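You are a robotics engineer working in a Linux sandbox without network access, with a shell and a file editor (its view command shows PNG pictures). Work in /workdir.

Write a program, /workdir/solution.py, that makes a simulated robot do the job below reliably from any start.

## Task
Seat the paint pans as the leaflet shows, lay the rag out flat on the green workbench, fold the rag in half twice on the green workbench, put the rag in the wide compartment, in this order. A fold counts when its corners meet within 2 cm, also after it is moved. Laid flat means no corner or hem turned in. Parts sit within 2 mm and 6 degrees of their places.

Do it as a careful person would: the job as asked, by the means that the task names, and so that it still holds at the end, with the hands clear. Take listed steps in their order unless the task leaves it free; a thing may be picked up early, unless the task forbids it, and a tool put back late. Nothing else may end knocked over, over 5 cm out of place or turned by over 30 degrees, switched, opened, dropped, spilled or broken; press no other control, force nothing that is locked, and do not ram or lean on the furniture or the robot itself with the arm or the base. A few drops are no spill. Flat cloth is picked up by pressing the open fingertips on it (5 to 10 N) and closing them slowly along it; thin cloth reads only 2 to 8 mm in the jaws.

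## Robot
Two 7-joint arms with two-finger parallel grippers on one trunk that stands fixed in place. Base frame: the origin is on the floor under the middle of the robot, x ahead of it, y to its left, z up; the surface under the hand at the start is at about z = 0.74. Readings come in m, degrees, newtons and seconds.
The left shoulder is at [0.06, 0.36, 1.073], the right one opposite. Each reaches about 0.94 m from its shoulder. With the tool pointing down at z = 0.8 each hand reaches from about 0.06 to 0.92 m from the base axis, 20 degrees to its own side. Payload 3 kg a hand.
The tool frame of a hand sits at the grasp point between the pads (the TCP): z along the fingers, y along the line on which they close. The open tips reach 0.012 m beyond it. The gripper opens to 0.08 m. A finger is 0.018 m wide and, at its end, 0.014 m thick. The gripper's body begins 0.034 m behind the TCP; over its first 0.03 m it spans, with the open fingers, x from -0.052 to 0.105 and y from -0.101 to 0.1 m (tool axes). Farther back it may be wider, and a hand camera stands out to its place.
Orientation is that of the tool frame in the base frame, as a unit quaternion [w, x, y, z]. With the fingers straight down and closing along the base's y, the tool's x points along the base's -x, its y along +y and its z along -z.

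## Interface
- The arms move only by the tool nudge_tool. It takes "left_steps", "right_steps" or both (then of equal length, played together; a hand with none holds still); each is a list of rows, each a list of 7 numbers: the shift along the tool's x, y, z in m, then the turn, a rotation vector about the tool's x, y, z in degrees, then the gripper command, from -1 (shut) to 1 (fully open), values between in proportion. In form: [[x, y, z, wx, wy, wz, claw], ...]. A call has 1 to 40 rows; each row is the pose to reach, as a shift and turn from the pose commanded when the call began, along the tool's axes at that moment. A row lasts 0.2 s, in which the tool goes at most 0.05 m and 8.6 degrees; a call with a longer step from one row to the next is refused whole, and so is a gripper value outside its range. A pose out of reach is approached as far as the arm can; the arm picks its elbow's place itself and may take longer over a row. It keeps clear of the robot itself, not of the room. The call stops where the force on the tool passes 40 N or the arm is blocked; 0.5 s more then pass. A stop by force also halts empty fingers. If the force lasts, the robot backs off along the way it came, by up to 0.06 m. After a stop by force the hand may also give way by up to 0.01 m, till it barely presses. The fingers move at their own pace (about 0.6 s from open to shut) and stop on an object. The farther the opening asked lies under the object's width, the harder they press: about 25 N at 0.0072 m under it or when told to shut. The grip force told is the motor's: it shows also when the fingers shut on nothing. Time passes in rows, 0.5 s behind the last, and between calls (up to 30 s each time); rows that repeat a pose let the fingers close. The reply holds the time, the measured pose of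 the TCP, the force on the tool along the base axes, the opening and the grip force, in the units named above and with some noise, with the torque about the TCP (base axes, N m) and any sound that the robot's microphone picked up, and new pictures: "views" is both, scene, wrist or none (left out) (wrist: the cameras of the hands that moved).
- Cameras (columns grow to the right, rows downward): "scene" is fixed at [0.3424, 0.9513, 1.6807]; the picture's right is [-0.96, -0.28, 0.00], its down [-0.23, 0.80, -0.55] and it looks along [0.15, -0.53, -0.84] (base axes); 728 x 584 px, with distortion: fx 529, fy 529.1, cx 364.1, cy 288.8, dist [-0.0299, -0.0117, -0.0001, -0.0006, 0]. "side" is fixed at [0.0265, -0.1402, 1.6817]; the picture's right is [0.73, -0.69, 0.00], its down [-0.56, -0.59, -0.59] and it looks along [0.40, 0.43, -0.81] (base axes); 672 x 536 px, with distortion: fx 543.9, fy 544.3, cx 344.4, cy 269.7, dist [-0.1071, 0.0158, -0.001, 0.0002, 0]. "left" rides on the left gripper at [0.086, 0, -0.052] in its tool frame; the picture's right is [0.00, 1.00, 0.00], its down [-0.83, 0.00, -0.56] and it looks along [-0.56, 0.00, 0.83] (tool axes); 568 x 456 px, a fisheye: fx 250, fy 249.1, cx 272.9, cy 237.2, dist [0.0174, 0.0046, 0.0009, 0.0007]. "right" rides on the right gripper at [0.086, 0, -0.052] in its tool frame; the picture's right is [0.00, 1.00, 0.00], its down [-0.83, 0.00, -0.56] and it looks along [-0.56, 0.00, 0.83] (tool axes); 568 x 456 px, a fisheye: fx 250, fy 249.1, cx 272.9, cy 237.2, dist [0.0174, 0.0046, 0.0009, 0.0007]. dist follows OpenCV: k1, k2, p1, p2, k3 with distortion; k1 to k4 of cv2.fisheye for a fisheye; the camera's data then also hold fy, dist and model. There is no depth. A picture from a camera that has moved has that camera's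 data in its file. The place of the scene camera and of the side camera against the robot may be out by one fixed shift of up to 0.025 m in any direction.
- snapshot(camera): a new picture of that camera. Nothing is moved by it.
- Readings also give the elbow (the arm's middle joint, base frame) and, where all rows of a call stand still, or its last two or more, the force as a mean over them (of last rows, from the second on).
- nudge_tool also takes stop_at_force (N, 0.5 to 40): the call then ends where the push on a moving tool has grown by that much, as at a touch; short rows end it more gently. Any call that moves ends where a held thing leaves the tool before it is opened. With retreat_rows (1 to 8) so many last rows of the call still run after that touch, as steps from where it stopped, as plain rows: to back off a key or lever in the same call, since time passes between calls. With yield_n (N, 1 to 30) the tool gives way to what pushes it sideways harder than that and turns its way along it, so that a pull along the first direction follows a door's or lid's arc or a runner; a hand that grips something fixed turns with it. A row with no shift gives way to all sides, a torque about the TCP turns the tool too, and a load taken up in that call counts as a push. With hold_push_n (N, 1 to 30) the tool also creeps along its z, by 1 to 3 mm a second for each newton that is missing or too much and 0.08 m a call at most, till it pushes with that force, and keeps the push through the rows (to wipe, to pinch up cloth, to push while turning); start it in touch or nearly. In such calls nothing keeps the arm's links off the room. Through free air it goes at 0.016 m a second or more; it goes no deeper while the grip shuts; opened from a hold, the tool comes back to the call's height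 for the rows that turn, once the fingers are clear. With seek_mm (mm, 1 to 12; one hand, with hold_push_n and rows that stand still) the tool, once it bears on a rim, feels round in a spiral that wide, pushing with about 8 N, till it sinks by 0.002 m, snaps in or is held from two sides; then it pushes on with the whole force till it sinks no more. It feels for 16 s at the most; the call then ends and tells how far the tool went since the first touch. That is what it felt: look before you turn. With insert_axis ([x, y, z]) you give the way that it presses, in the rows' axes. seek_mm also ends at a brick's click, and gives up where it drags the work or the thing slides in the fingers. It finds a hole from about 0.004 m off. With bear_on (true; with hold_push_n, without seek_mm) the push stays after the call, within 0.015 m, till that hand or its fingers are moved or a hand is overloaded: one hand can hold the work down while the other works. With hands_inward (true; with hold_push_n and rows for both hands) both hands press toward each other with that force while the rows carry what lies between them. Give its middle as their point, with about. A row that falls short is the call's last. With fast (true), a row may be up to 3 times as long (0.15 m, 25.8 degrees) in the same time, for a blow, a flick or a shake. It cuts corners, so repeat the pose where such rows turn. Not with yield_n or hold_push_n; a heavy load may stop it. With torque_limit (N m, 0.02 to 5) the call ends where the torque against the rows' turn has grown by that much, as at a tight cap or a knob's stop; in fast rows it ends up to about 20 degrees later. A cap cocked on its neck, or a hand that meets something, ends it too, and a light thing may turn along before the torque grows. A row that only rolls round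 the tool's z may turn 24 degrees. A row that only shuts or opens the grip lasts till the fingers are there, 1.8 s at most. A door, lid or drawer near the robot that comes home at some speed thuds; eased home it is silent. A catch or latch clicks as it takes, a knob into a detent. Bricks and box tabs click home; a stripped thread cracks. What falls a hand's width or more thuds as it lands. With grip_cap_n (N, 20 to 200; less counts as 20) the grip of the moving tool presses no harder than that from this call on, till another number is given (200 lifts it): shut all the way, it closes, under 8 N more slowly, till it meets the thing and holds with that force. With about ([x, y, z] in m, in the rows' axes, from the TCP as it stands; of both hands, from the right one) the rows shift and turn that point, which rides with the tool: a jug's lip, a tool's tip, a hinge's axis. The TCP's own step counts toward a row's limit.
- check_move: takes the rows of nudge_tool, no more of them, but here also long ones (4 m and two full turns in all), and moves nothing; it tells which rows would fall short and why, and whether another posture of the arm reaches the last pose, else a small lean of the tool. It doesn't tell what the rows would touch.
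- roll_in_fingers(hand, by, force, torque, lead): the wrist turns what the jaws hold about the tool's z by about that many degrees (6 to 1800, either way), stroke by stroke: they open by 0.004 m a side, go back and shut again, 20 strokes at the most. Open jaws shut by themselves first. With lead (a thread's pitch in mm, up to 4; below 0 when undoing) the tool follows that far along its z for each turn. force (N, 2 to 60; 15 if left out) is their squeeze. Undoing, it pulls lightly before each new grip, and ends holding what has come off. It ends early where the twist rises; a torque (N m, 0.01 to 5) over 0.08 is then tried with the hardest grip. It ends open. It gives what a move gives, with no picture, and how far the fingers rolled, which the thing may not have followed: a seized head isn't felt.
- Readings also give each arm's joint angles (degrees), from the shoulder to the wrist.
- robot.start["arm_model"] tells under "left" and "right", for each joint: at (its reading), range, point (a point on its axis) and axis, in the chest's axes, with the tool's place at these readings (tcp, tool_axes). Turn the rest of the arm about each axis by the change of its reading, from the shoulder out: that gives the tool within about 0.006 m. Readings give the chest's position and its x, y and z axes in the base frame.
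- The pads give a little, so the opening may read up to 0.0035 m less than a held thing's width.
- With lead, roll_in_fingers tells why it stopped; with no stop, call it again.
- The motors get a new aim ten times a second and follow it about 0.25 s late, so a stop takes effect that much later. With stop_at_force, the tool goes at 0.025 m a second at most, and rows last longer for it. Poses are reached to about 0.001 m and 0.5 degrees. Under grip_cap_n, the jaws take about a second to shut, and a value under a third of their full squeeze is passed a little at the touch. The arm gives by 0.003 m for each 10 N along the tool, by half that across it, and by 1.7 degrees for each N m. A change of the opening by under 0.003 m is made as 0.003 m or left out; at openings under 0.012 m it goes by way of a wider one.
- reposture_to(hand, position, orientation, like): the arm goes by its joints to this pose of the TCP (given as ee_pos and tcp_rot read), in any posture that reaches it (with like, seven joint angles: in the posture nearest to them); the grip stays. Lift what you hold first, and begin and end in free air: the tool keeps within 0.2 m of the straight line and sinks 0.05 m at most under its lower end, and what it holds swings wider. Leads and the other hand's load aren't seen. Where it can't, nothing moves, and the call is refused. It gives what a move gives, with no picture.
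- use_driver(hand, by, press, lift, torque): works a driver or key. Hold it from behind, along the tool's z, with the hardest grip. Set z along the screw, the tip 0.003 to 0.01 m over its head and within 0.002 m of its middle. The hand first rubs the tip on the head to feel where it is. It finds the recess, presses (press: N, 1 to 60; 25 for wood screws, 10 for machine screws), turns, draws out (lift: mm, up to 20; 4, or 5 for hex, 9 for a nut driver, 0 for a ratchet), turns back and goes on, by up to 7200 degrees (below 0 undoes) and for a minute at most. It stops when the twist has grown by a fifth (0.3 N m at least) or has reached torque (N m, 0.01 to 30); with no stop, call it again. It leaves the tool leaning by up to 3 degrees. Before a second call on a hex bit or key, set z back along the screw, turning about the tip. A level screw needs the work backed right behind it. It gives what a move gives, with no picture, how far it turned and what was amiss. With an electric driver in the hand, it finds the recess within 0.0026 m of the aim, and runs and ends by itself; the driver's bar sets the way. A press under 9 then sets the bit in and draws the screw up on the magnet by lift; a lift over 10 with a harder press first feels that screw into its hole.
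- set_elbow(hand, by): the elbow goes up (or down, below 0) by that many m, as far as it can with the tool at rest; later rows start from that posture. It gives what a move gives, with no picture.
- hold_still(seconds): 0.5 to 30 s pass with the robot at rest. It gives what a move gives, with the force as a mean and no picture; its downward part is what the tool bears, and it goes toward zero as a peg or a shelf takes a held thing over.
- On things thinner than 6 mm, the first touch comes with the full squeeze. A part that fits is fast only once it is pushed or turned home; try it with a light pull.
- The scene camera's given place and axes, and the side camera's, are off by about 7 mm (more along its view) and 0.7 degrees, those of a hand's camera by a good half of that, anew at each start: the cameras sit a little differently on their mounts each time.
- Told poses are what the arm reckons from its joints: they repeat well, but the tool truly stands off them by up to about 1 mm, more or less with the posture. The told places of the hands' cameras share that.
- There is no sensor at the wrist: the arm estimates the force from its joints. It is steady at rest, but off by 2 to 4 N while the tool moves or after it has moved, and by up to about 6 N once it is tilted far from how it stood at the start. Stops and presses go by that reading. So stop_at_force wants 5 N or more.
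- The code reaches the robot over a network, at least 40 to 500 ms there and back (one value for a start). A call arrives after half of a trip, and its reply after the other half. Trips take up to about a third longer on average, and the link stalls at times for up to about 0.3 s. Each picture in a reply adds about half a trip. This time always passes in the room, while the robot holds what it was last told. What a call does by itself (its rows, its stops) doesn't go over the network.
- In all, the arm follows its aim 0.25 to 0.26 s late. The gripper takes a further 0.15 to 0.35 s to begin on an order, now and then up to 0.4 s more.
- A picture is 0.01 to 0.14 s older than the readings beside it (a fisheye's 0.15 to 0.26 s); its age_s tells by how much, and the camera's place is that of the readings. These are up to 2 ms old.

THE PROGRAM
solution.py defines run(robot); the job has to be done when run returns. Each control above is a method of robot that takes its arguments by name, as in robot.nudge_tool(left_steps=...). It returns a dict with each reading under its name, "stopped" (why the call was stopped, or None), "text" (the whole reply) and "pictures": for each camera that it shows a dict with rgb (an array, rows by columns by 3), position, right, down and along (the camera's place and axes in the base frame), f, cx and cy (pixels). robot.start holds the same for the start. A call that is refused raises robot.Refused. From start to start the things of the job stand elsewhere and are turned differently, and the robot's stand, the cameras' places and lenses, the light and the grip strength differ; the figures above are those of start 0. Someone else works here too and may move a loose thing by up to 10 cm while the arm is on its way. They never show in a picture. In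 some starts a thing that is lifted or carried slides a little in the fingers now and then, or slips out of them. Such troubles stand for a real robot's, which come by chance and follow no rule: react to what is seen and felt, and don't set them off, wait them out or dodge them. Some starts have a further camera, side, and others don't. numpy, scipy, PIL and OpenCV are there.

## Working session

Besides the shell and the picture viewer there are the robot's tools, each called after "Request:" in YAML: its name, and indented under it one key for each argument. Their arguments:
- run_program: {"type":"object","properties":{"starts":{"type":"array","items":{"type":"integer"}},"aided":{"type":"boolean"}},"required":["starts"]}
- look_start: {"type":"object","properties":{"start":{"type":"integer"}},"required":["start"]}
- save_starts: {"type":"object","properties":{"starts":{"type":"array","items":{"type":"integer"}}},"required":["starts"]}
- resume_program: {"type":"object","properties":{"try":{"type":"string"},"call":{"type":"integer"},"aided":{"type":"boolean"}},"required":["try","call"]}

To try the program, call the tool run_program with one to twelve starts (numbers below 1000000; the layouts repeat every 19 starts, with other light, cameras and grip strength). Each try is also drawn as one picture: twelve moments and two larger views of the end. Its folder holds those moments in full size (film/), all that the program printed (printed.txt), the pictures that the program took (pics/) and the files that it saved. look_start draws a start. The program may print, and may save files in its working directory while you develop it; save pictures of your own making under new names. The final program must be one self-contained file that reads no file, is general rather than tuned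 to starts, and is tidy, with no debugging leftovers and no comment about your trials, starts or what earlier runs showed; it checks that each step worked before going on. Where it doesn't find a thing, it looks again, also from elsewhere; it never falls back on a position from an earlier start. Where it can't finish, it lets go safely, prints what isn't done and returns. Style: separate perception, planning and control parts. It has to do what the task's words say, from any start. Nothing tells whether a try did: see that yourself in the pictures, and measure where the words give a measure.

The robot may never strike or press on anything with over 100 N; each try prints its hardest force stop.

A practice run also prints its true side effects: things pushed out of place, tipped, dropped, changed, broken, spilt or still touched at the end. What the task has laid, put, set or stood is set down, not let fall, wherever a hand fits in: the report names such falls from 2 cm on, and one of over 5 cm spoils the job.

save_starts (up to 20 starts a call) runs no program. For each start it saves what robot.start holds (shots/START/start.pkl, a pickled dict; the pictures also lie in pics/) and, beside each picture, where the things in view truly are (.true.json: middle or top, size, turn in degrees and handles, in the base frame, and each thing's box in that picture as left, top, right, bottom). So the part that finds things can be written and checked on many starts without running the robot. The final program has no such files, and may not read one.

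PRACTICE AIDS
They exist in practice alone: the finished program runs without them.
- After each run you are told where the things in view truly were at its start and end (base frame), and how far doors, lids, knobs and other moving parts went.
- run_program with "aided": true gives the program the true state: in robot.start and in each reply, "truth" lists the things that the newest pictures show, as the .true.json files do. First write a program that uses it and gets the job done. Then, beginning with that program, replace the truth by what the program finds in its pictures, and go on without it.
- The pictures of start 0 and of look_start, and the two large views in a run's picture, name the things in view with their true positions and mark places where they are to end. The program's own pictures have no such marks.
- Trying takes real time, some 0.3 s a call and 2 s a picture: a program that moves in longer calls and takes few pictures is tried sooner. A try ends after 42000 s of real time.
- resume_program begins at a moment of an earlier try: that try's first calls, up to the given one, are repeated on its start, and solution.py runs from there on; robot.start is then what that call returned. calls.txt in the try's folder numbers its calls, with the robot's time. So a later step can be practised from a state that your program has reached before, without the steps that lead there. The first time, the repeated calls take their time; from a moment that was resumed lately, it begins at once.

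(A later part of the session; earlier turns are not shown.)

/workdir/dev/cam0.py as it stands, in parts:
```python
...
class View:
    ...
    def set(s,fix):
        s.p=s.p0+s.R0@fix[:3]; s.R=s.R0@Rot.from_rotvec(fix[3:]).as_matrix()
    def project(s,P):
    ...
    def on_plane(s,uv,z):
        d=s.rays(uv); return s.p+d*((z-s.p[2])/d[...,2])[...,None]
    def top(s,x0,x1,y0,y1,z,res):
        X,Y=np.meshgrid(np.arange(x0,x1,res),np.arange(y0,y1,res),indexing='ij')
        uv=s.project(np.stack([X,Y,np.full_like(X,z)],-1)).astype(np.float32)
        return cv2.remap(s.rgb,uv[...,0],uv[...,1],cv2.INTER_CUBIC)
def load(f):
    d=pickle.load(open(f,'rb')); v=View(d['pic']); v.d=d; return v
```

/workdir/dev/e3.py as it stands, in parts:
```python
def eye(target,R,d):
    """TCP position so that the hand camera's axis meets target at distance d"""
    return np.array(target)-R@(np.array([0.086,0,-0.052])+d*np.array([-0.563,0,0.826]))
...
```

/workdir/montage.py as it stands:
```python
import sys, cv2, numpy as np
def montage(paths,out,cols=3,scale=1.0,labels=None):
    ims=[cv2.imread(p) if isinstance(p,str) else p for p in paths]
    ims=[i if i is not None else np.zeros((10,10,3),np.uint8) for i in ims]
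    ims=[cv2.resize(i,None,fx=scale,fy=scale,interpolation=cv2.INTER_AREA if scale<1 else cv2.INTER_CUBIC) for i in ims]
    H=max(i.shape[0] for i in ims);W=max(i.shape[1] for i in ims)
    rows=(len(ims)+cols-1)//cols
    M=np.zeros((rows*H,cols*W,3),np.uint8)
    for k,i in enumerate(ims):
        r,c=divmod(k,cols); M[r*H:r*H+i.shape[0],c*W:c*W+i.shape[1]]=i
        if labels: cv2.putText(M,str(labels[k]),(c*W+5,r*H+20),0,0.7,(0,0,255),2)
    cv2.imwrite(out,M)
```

View /workdir/v/a.png

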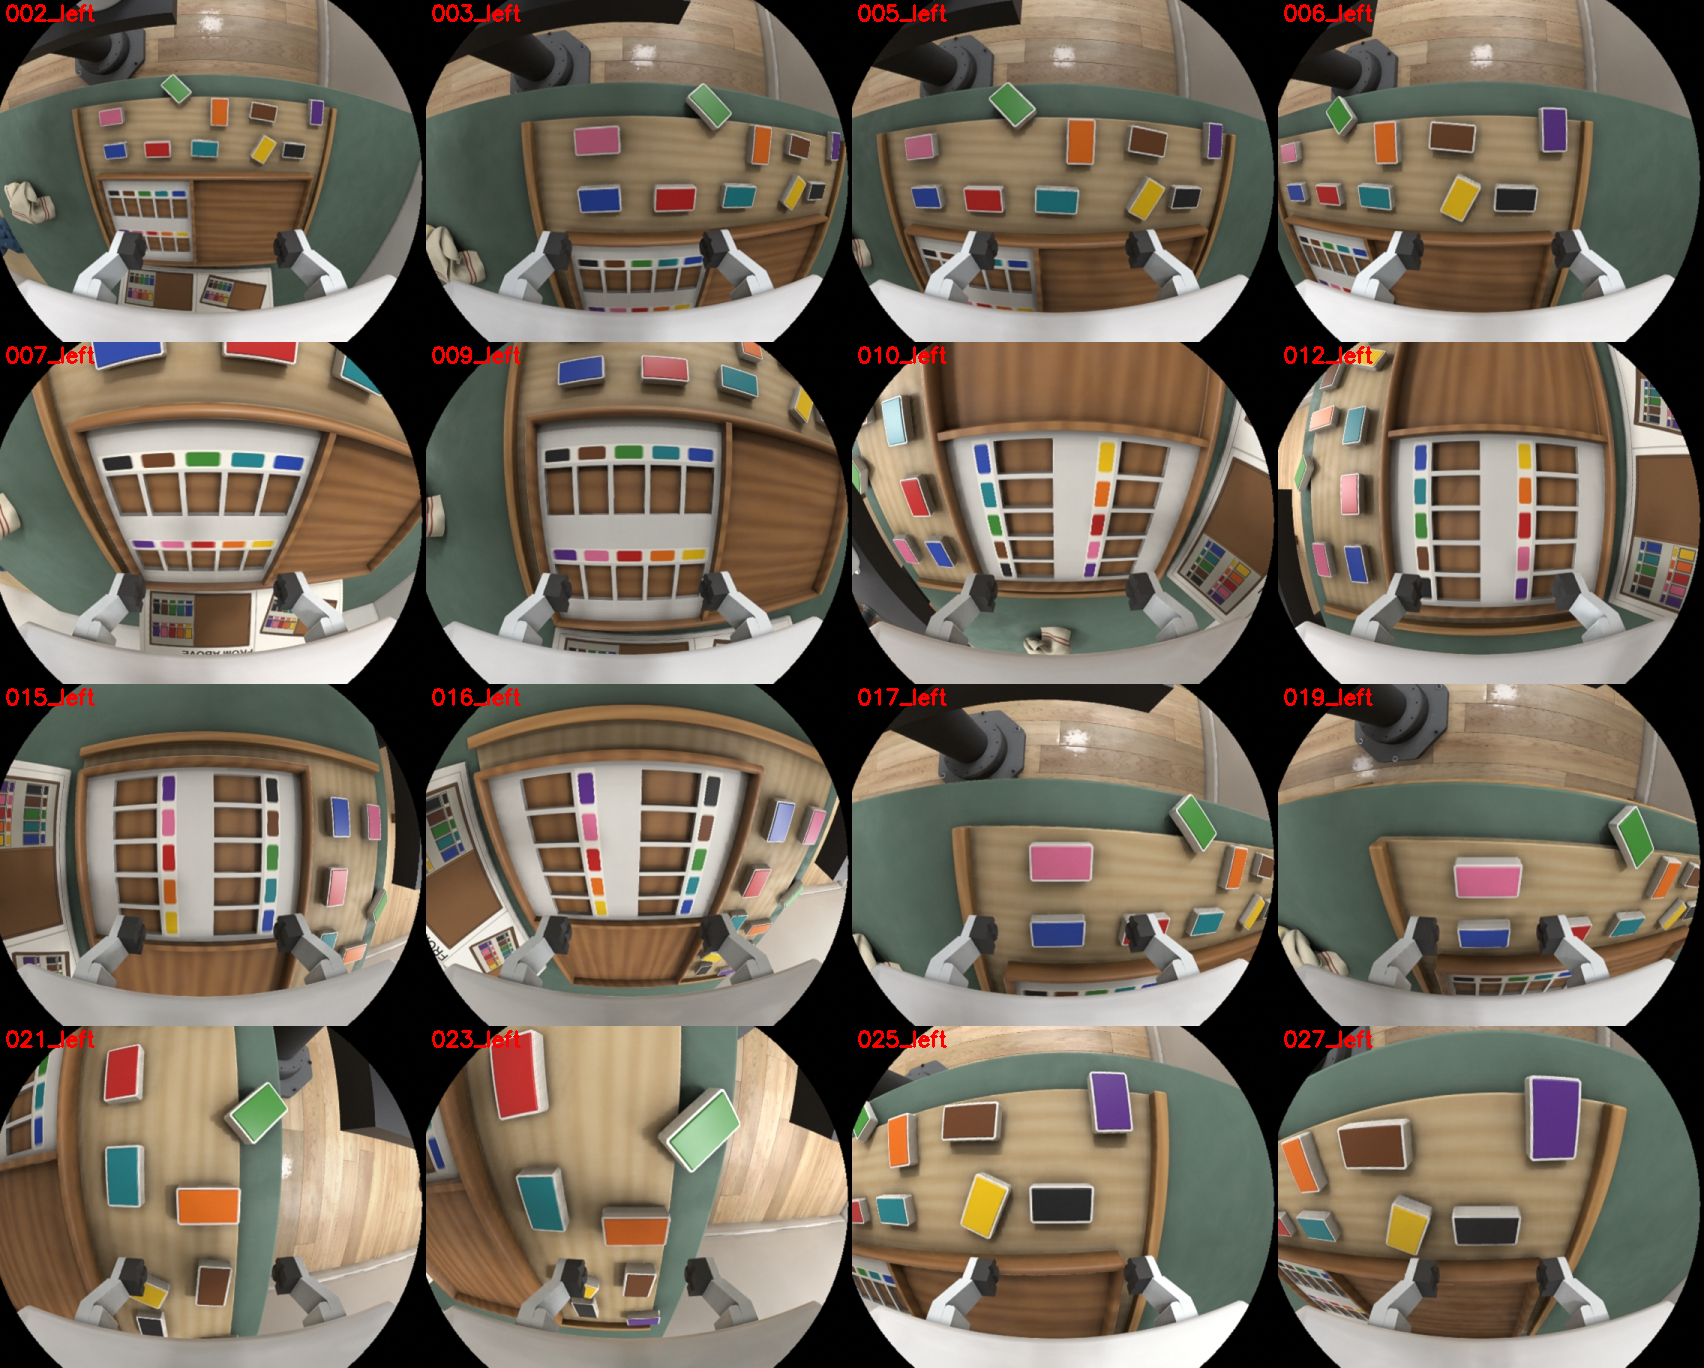

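```bash
cd /workdir && cat >> dev/cam0.py <<'E'
import json,glob
def loadpic(path):
    j=json.load(open(path[:-4]+'.json')); j['rgb']=cv2.imread(path)[...,::-1].copy(); return j
def runviews(d,cam='left'):
    return [View(loadpic(f)) for f in sorted(glob.glob(f'runs/{d}/pics/*_{cam}.png')) if '/000_' not in f]
def sample(v,P):
    uv=v.project(P).astype(np.float32); sh=uv.shape[:-1]; uv=uv.reshape(-1,sh[-1],2)
    if not hasattr(v,'fl'): v.fl=v.rgb.astype(np.float32)
    return cv2.remap(v.fl,uv[...,0],uv[...,1],cv2.INTER_CUBIC).reshape(*sh,3)
from scipy.ndimage import gaussian_filter1d
def edges(v,c,R,half,reach,n=(5,5),sign=1):
    """returns uv, side(0..3), contrast"""
    out=[]
    g=np.linspace(-.5,.5,5); inside=np.median(sample(v,c+(g[:,None,None]*half[0])*R[:,0]+(g[None,:,None]*half[1])*R[:,1]).reshape(-1,3),0)
    d=np.linspace(-reach,reach,61)
    for k,(ax,sg) in enumerate([(0,1),(0,-1),(1,1),(1,-1)]):
        t=np.linspace(-1,1,n[ax])*(half[1-ax]-.003)
        base=c+sg*half[ax]*R[:,ax]+t[:,None]*R[:,1-ax]
        nn=sg*R[:,ax]
        sm=np.array([-.0007,0,.0007])[:,None,None,None]*R[:,1-ax]
        prof=sample(v,base[None,:,None]+d[None,None,:,None]*nn+sm).mean(0)
        w=np.array([.3,.59,.11])
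        if inside@w>125: w=(230-inside).clip(1); w/=w.sum()
        s=prof@w*sign
        px=np.linalg.norm(v.project(base[0]+nn*(d[1]-d[0]))-v.project(base[0]))
        gr=gaussian_filter1d(s,0.7/px,axis=1,order=1,mode='nearest')/px
        for i in range(len(t)):
            j=gr[i].argmax()
            if 0<j<60 and gr[i,j]>6:
                a,b,cc=gr[i,j-1:j+2]; o=.5*(a-cc)/(a-2*b+cc)
                out.append((*v.project(base[i]+nn*(d[j]+o*(d[1]-d[0]))),ax,sg,(d[1]-d[0])/px))
    return np.array(out).reshape(-1,5)
E
cat > /tmp/t.py <<'E'
import sys; sys.path.insert(0,'dev'); sys.path.insert(0,'.')
from cam0 import *
from montage import montage
from scipy.optimize import least_squares
for run in ['018_start1','018_start6']:
  V=runviews(run)[4:10]
  x=np.r_[np.zeros(6),.548,.4355,.761,0, .0342,.102,.006,.013]
  def model(x):
    R=Rot.from_euler('z',x[9]).as_matrix()
    return R,np.array([x[6:9]+R@[(r-.5)*x[11],(c-2)*x[10],0] for r in (0,1) for c in range(5)])
  for it,reach in enumerate([.006,.006,.004,.002,.002]):
    R,P=model(x); obs=[]
    for a,v in enumerate(V):
        v.set(x[:6]); o=[np.c_[e,np.full(len(e),k)] for k,p in enumerate(P) for e in [edges(v,p,R,x[12:14],reach,(5,3))]]
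        obs.append(np.concatenate(o))
    def res(x,split=False):
        R,P=model(x); out=[]
        for v,o in zip(V,obs):
            v.set(x[:6]); q=(v.on_plane(o[:,:2],x[8])-P[o[:,5].astype(int)])@R
            ax=o[:,2].astype(int); out.append((q[np.arange(len(q)),ax]*o[:,3]-x[12:14][ax])/o[:,4])
        return out if split else np.concatenate(out)
    r=least_squares(res,x,x_scale=1e-3,loss='cauchy',f_scale=max(.3,reach*300))
    x=r.x
  print(np.round(x[:3]*1e3,2),np.round(np.degrees(x[3:6]),3),np.round(x[6:]*1e3,2),np.median(abs(r.fun)))
  for v,o,e in zip(V,obs,res(x,True)):
    print(len(o),[np.round(np.median((e*o[:,3]*o[:,4])[o[:,2]==a])*1e3,2) for a in (0,1)],np.round(np.median(abs(e)),2))
  np.save(f'/tmp/fix_{run}.npy',x)
ims=[v.top(.47,.67,.34,.53,x[8],.00033)[...,::-1].copy() for v in V]
montage(ims,'v/a.png',3,1)
E
python /tmp/t.py
```

```text
[-3.22 -2.32 27.72] [ 0.125 -0.108  0.357] [549.45 431.13 760.16  -4.99  29.24  87.67   5.19  10.95] 0.18778352898081574
160 [np.float64(-0.01), np.float64(0.14)] 0.17
160 [np.float64(-0.18), np.float64(-0.09)] 0.23
160 [np.float64(0.04), np.float64(-0.07)] 0.15
156 [np.float64(0.05), np.float64(-0.1)] 0.19
160 [np.float64(0.02), np.float64(0.12)] 0.23
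160 [np.float64(0.08), np.float64(0.02)] 0.16
[-3.21 -1.47 11.3 ] [-0.401  0.336 -0.197] [547.65 431.21 760.85   5.78  31.11  93.18   5.48  11.62] 0.19510039200049722
160 [np.float64(0.06), np.float64(-0.31)] 0.21
160 [np.float64(-0.01), np.float64(-0.06)] 0.17
160 [np.float64(0.18), np.float64(0.14)] 0.23
155 [np.float64(-0.14), np.float64(0.09)] 0.18
160 [np.float64(0.06), np.float64(0.14)] 0.23
160 [np.float64(-0.11), np.float64(-0.06)] 0.17
```

```bash
cd /workdir && sed -i 's/V=runviews(run)\[4:10\]/V=runviews(run); V=V[0:2]+V[4:10]/' /tmp/t.py && python /tmp/t.py
```

```text
[-3.86 -3.18  4.1 ] [-0.004 -0.066  0.044] [5.4760e+02 4.3044e+02 7.5996e+02 5.7000e-01 3.3950e+01 1.0186e+02
 6.0000e+00 1.2710e+01] 0.20297319852993995
153 [np.float64(-0.53), np.float64(-0.09)] 0.22
157 [np.float64(0.24), np.float64(0.57)] 0.33
160 [np.float64(-0.07), np.float64(0.25)] 0.28
160 [np.float64(-0.03), np.float64(-0.14)] 0.08
160 [np.float64(0.01), np.float64(-0.32)] 0.18
157 [np.float64(0.04), np.float64(0.01)] 0.17
160 [np.float64(0.08), np.float64(-0.01)] 0.2
160 [np.float64(0.1), np.float64(0.14)] 0.22
[-3.25 -1.61 -3.77] [-0.393  0.247  0.162] [ 5.4649e+02  4.3091e+02  7.6093e+02 -6.9000e-01  3.3960e+01  1.0177e+02
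  5.9600e+00  1.2670e+01] 0.19389931848070643
147 [np.float64(-0.46), np.float64(-0.15)] 0.19
159 [np.float64(0.13), np.float64(0.27)] 0.21
160 [np.float64(0.04), np.float64(-0.23)] 0.2
160 [np.float64(-0.04), np.float64(-0.05)] 0.17
160 [np.float64(0.18), np.float64(0.09)] 0.21
155 [np.float64(-0.11), np.float64(0.05)] 0.18
160 [np.float64(0.08), np.float64(0.11)] 0.21
160 [np.float64(-0.11), np.float64(0.01)] 0.15
```

```bash
cd /workdir && cat > /tmp/t2.py <<'E'
import sys; sys.path.insert(0,'dev'); sys.path.insert(0,'.')
from cam0 import *
from scipy.optimize import least_squares
np.set_printoptions(suppress=True,precision=2,linewidth=150)
for run in ['018_start1','018_start6']:
  V=runviews(run)[4:10]; x=np.load(f'/tmp/fix_{run}.npy')
  R=Rot.from_euler('z',x[9]).as_matrix(); P=np.array([x[6:9]+R@[(r-.5)*x[11],(c-2)*x[10],0] for r in (0,1) for c in range(5)])
  acc={}
  for v in V:
    v.set(x[:6])
    for k,p in enumerate(P):
        e=edges(v,p,R,x[12:14],.002); q=(v.on_plane(e[:,:2],x[8])-p)@R
        if len(e)<16: continue
        o=np.array([np.mean([np.median(q[(e[:,2]==a)&(e[:,3]==s),a]) for s in (1,-1)]) for a in (0,1)]+[0])
        c=p+R@o+R@[.0355,0,0]
        e=edges(v,c,R,np.array([.0236,.0146]),.002); q=(v.on_plane(e[:,:2],x[8])-(p+R@o))@R
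        rel=(v.p-c)@R
        for a in (0,1):
            for s in (1,-1):
                m=(e[:,2]==a)&(e[:,3]==s)
                if m.sum()>3 and rel[a]*s>.03: acc.setdefault((a,s),[]).append(np.median(q[m,a]))
  for k in sorted(acc): print(k,len(acc[k]),np.median(acc[k])*1e3,np.std(acc[k])*1e3)
# leaflet triangulation helper
import cv2
from montage import montage
v=V[1]
im=v.top(.49,.57,.38,.48,x[8],.0001)[...,::-1].copy()
v2=V[5]; im2=v2.top(.49,.57,.38,.48,x[8],.0001)[...,::-1].copy()
montage([im,im2],'v/a.png',2,.8)
E
python /tmp/t2.py
```

```text
(0, -1) 35 11.236709741092518 0.09914220027818778
(0, 1) 10 58.39592274453856 0.11972542538854573
(1, -1) 22 -14.584638868213176 0.17244578666592672
(1, 1) 24 14.991429989676906 0.19930825503443697
(0, -1) 35 11.228491134219562 0.1196078044206208
(0, 1) 10 58.36959688321935 0.0819443792049987
(1, -1) 24 -14.597205545102906 0.2526493529790751
(1, 1) 23 14.840947158856048 0.2535450997313682
```

View /workdir/v/a.png

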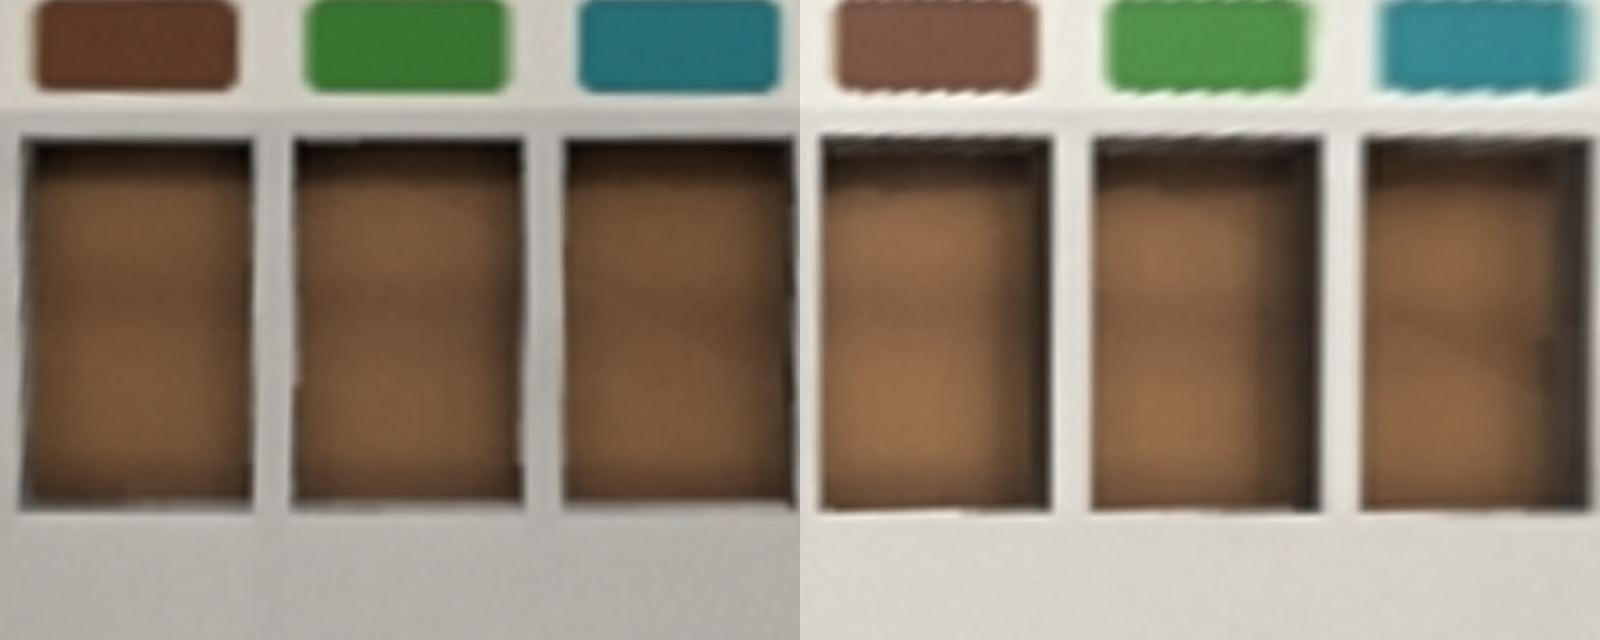

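```bash
cd /workdir && cat > /tmp/t3.py <<'E'
import sys; sys.path.insert(0,'dev'); sys.path.insert(0,'.')
from cam0 import *
from montage import montage
run='018_start6'
V=runviews(run)[4:10]; x=np.load(f'/tmp/fix_{run}.npy')
for v in V: v.set(x[:6])
def tex(v,x0,a,S=(0.0,.16),Y=(.35,.52),res=.001):
    s,y=np.meshgrid(np.arange(*S,res),np.arange(*Y,res),indexing='ij')
    P=np.stack([x0+s*np.sin(a),y,.74+s*np.cos(a)],-1)
    return sample(v,P)
best=[]
for x0 in np.arange(.69,.78,.003):
  for a in np.radians(np.arange(0,70,2)):
    T=[tex(V[i],x0,a,(.03,.13),(.38,.48),.002).mean(2).ravel() for i in (2,3,4,5)]
    best.append((np.corrcoef(T).mean(),x0,np.degrees(a)))
best.sort(reverse=True); print(best[:4])
_,x0,a=best[0]
montage([tex(V[i],x0,np.radians(a),(-.02,.36),(.28,.82))[::-1,::-1,::-1].clip(0,255).astype(np.uint8).copy() for i in (0,2,4,5)],'v/a.png',2,1)
E
python /tmp/t3.py
```

```text
[(np.float64(0.7521086037801279), np.float64(0.69), np.float64(68.0)), (np.float64(0.7474187425910334), np.float64(0.69), np.float64(66.0)), (np.float64(0.7419067978191011), np.float64(0.693), np.float64(68.0)), (np.float64(0.7415112095394226), np.float64(0.69), np.float64(64.0))]
```

View /workdir/v/a.png

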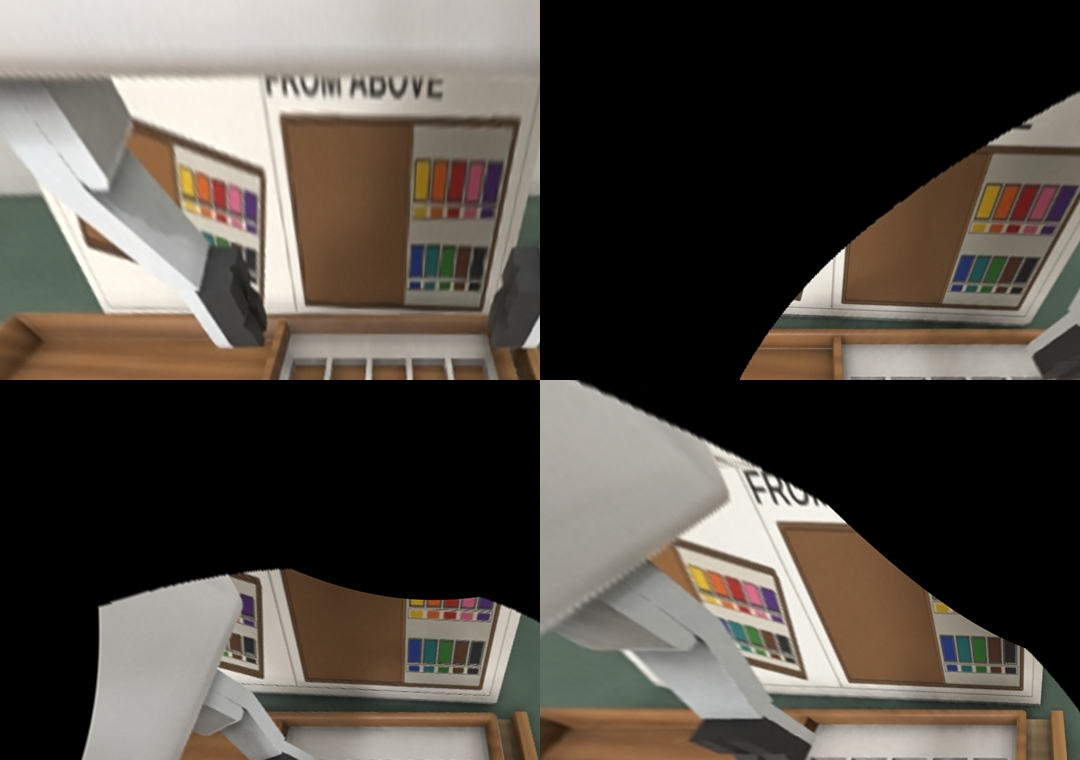

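```bash
cd /workdir && cat > /tmp/t3.py <<'E'
import sys; sys.path.insert(0,'dev'); sys.path.insert(0,'.')
from cam0 import *
from montage import montage
run='018_start6'
V=runviews(run)[4:10]; x=np.load(f'/tmp/fix_{run}.npy')
for v in V: v.set(x[:6])
def tex(v,x0,a,S=(0.0,.16),Y=(.35,.52),res=.001):
    s,y=np.meshgrid(np.arange(*S,res),np.arange(*Y,res),indexing='ij')
    P=np.stack([x0+s*np.sin(a),y,.74+s*np.cos(a)],-1)
    return sample(v,P)
best=[]
for x0 in np.arange(.70,.80,.002):
  for a in np.radians(np.arange(0,60,2)):
    T=[tex(V[i],x0,a,(.005,.09),(.36,.46),.002).ravel() for i in (2,4,5)]
    best.append((np.corrcoef(T).mean(),x0,np.degrees(a)))
best.sort(reverse=True); print(best[:4])
_,x0,a=best[0]
montage([tex(V[i],x0,np.radians(a),(-.02,.36),(.28,.82))[::-1,::-1,::-1].clip(0,255).astype(np.uint8).copy() for i in (0,2,4,5)],'v/a.png',2,1)
E
python /tmp/t3.py
```

```text
[(np.float64(0.843058043190392), np.float64(0.704), np.float64(58.00000000000001)), (np.float64(0.8423437272717427), np.float64(0.702), np.float64(58.00000000000001)), (np.float64(0.8420376716062212), np.float64(0.704), np.float64(56.0)), (np.float64(0.8357081114443963), np.float64(0.706), np.float64(56.0))]
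```

View /workdir/v/a.png

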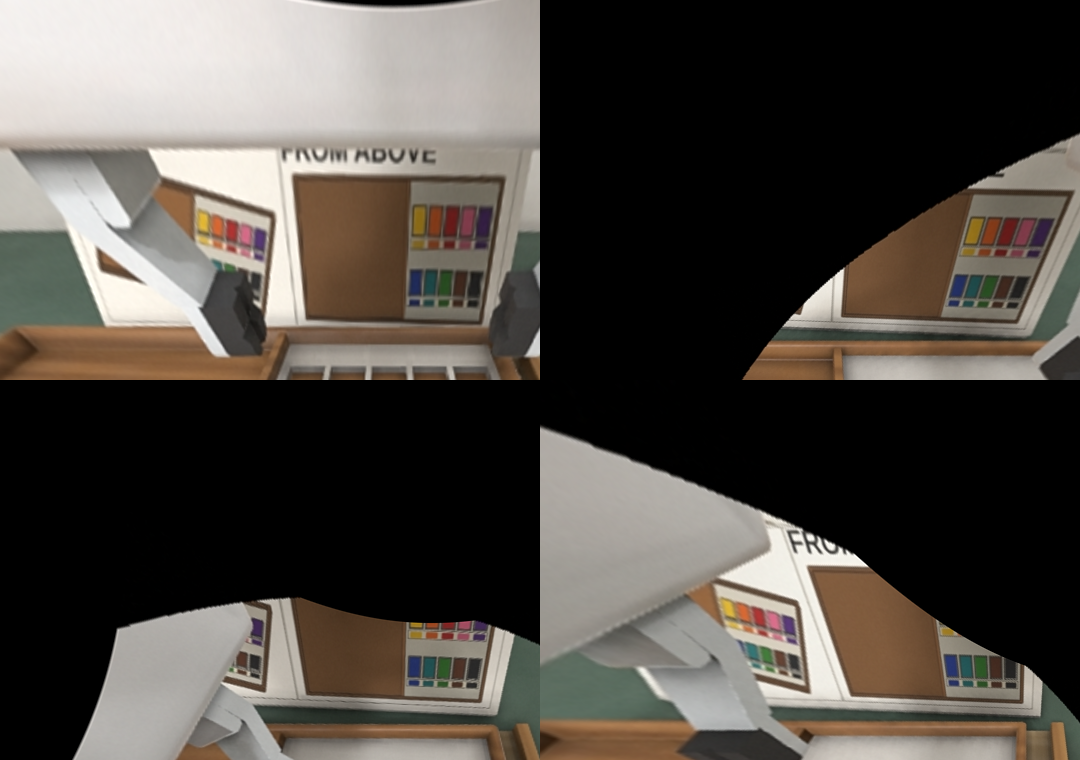

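```bash
cd /workdir && cat > /tmp/t4.py <<'E'
import sys; sys.path.insert(0,'dev'); sys.path.insert(0,'.')
from cam0 import *
run='018_start6'
V=runviews(run)[4:10]; x=np.load(f'/tmp/fix_{run}.npy')
for v in V: v.set(x[:6])
a=np.radians(58)
def P(u,w): s=.359-w*.001; return np.array([.704+s*np.sin(a),.819-u*.001,.74+s*np.cos(a)])
def tri(o):
    A=0;b=0
    for i,u,w in o:
        d=P(u,w)-V[i].p; d/=np.linalg.norm(d); M=np.eye(3)-np.outer(d,d); A=A+M; b=b+M@V[i].p
    return np.linalg.solve(A,b).round(3)
print(tri([(2,492,335),(4,497,335),(5,500,327)]),tri([(0,294,176),(5,269,187)]),tri([(0,503,178),(2,533,192)]),tri([(0,306,320),(2,303,316),(4,303,313),(5,310,315)]))
E
python /tmp/t4.py
```

```text
[0.731 0.319 0.749] [0.8   0.512 0.844] [0.79  0.334 0.844] [0.748 0.516 0.758]
```

```bash
cd /workdir && cat > /tmp/t4.py <<'E'
import sys; sys.path.insert(0,'dev'); sys.path.insert(0,'.')
from cam0 import *
run='018_start6'
V=runviews(run); x=np.load(f'/tmp/fix_{run}.npy')
v=V[0]; v.set(x[:6])
Rc=np.array([[0,1,0],[-.826,0,-.563],[-.563,0,.826]]).T
Rt=v.R0@Rc.T; pt=v.p0-Rt@[.086,0,-.052]
z,y=np.meshgrid(np.arange(-.045,.025,.0001),np.arange(-.09,.09,.0001),indexing='ij')
im=sample(v,pt+np.stack([np.full_like(z,.009),y,z],-1)@Rt.T).clip(0,255).astype(np.uint8)[...,::-1].copy()
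for k in range(0,1800,100): cv2.line(im,(k,0),(k,700),(0,0,255),1); cv2.putText(im,str(k//10-90),(k+2,15),0,.5,(0,0,255))
for k in range(50,700,100): cv2.line(im,(0,k),(1800,k),(0,0,255),1); cv2.putText(im,str(k//10-45),(2,k-3),0,.5,(0,0,255))
cv2.imwrite('v/a.png',cv2.resize(im,None,fx=.8,fy=.8,interpolation=cv2.INTER_AREA))
E
python /tmp/t4.py
```

```text
(no output)
```

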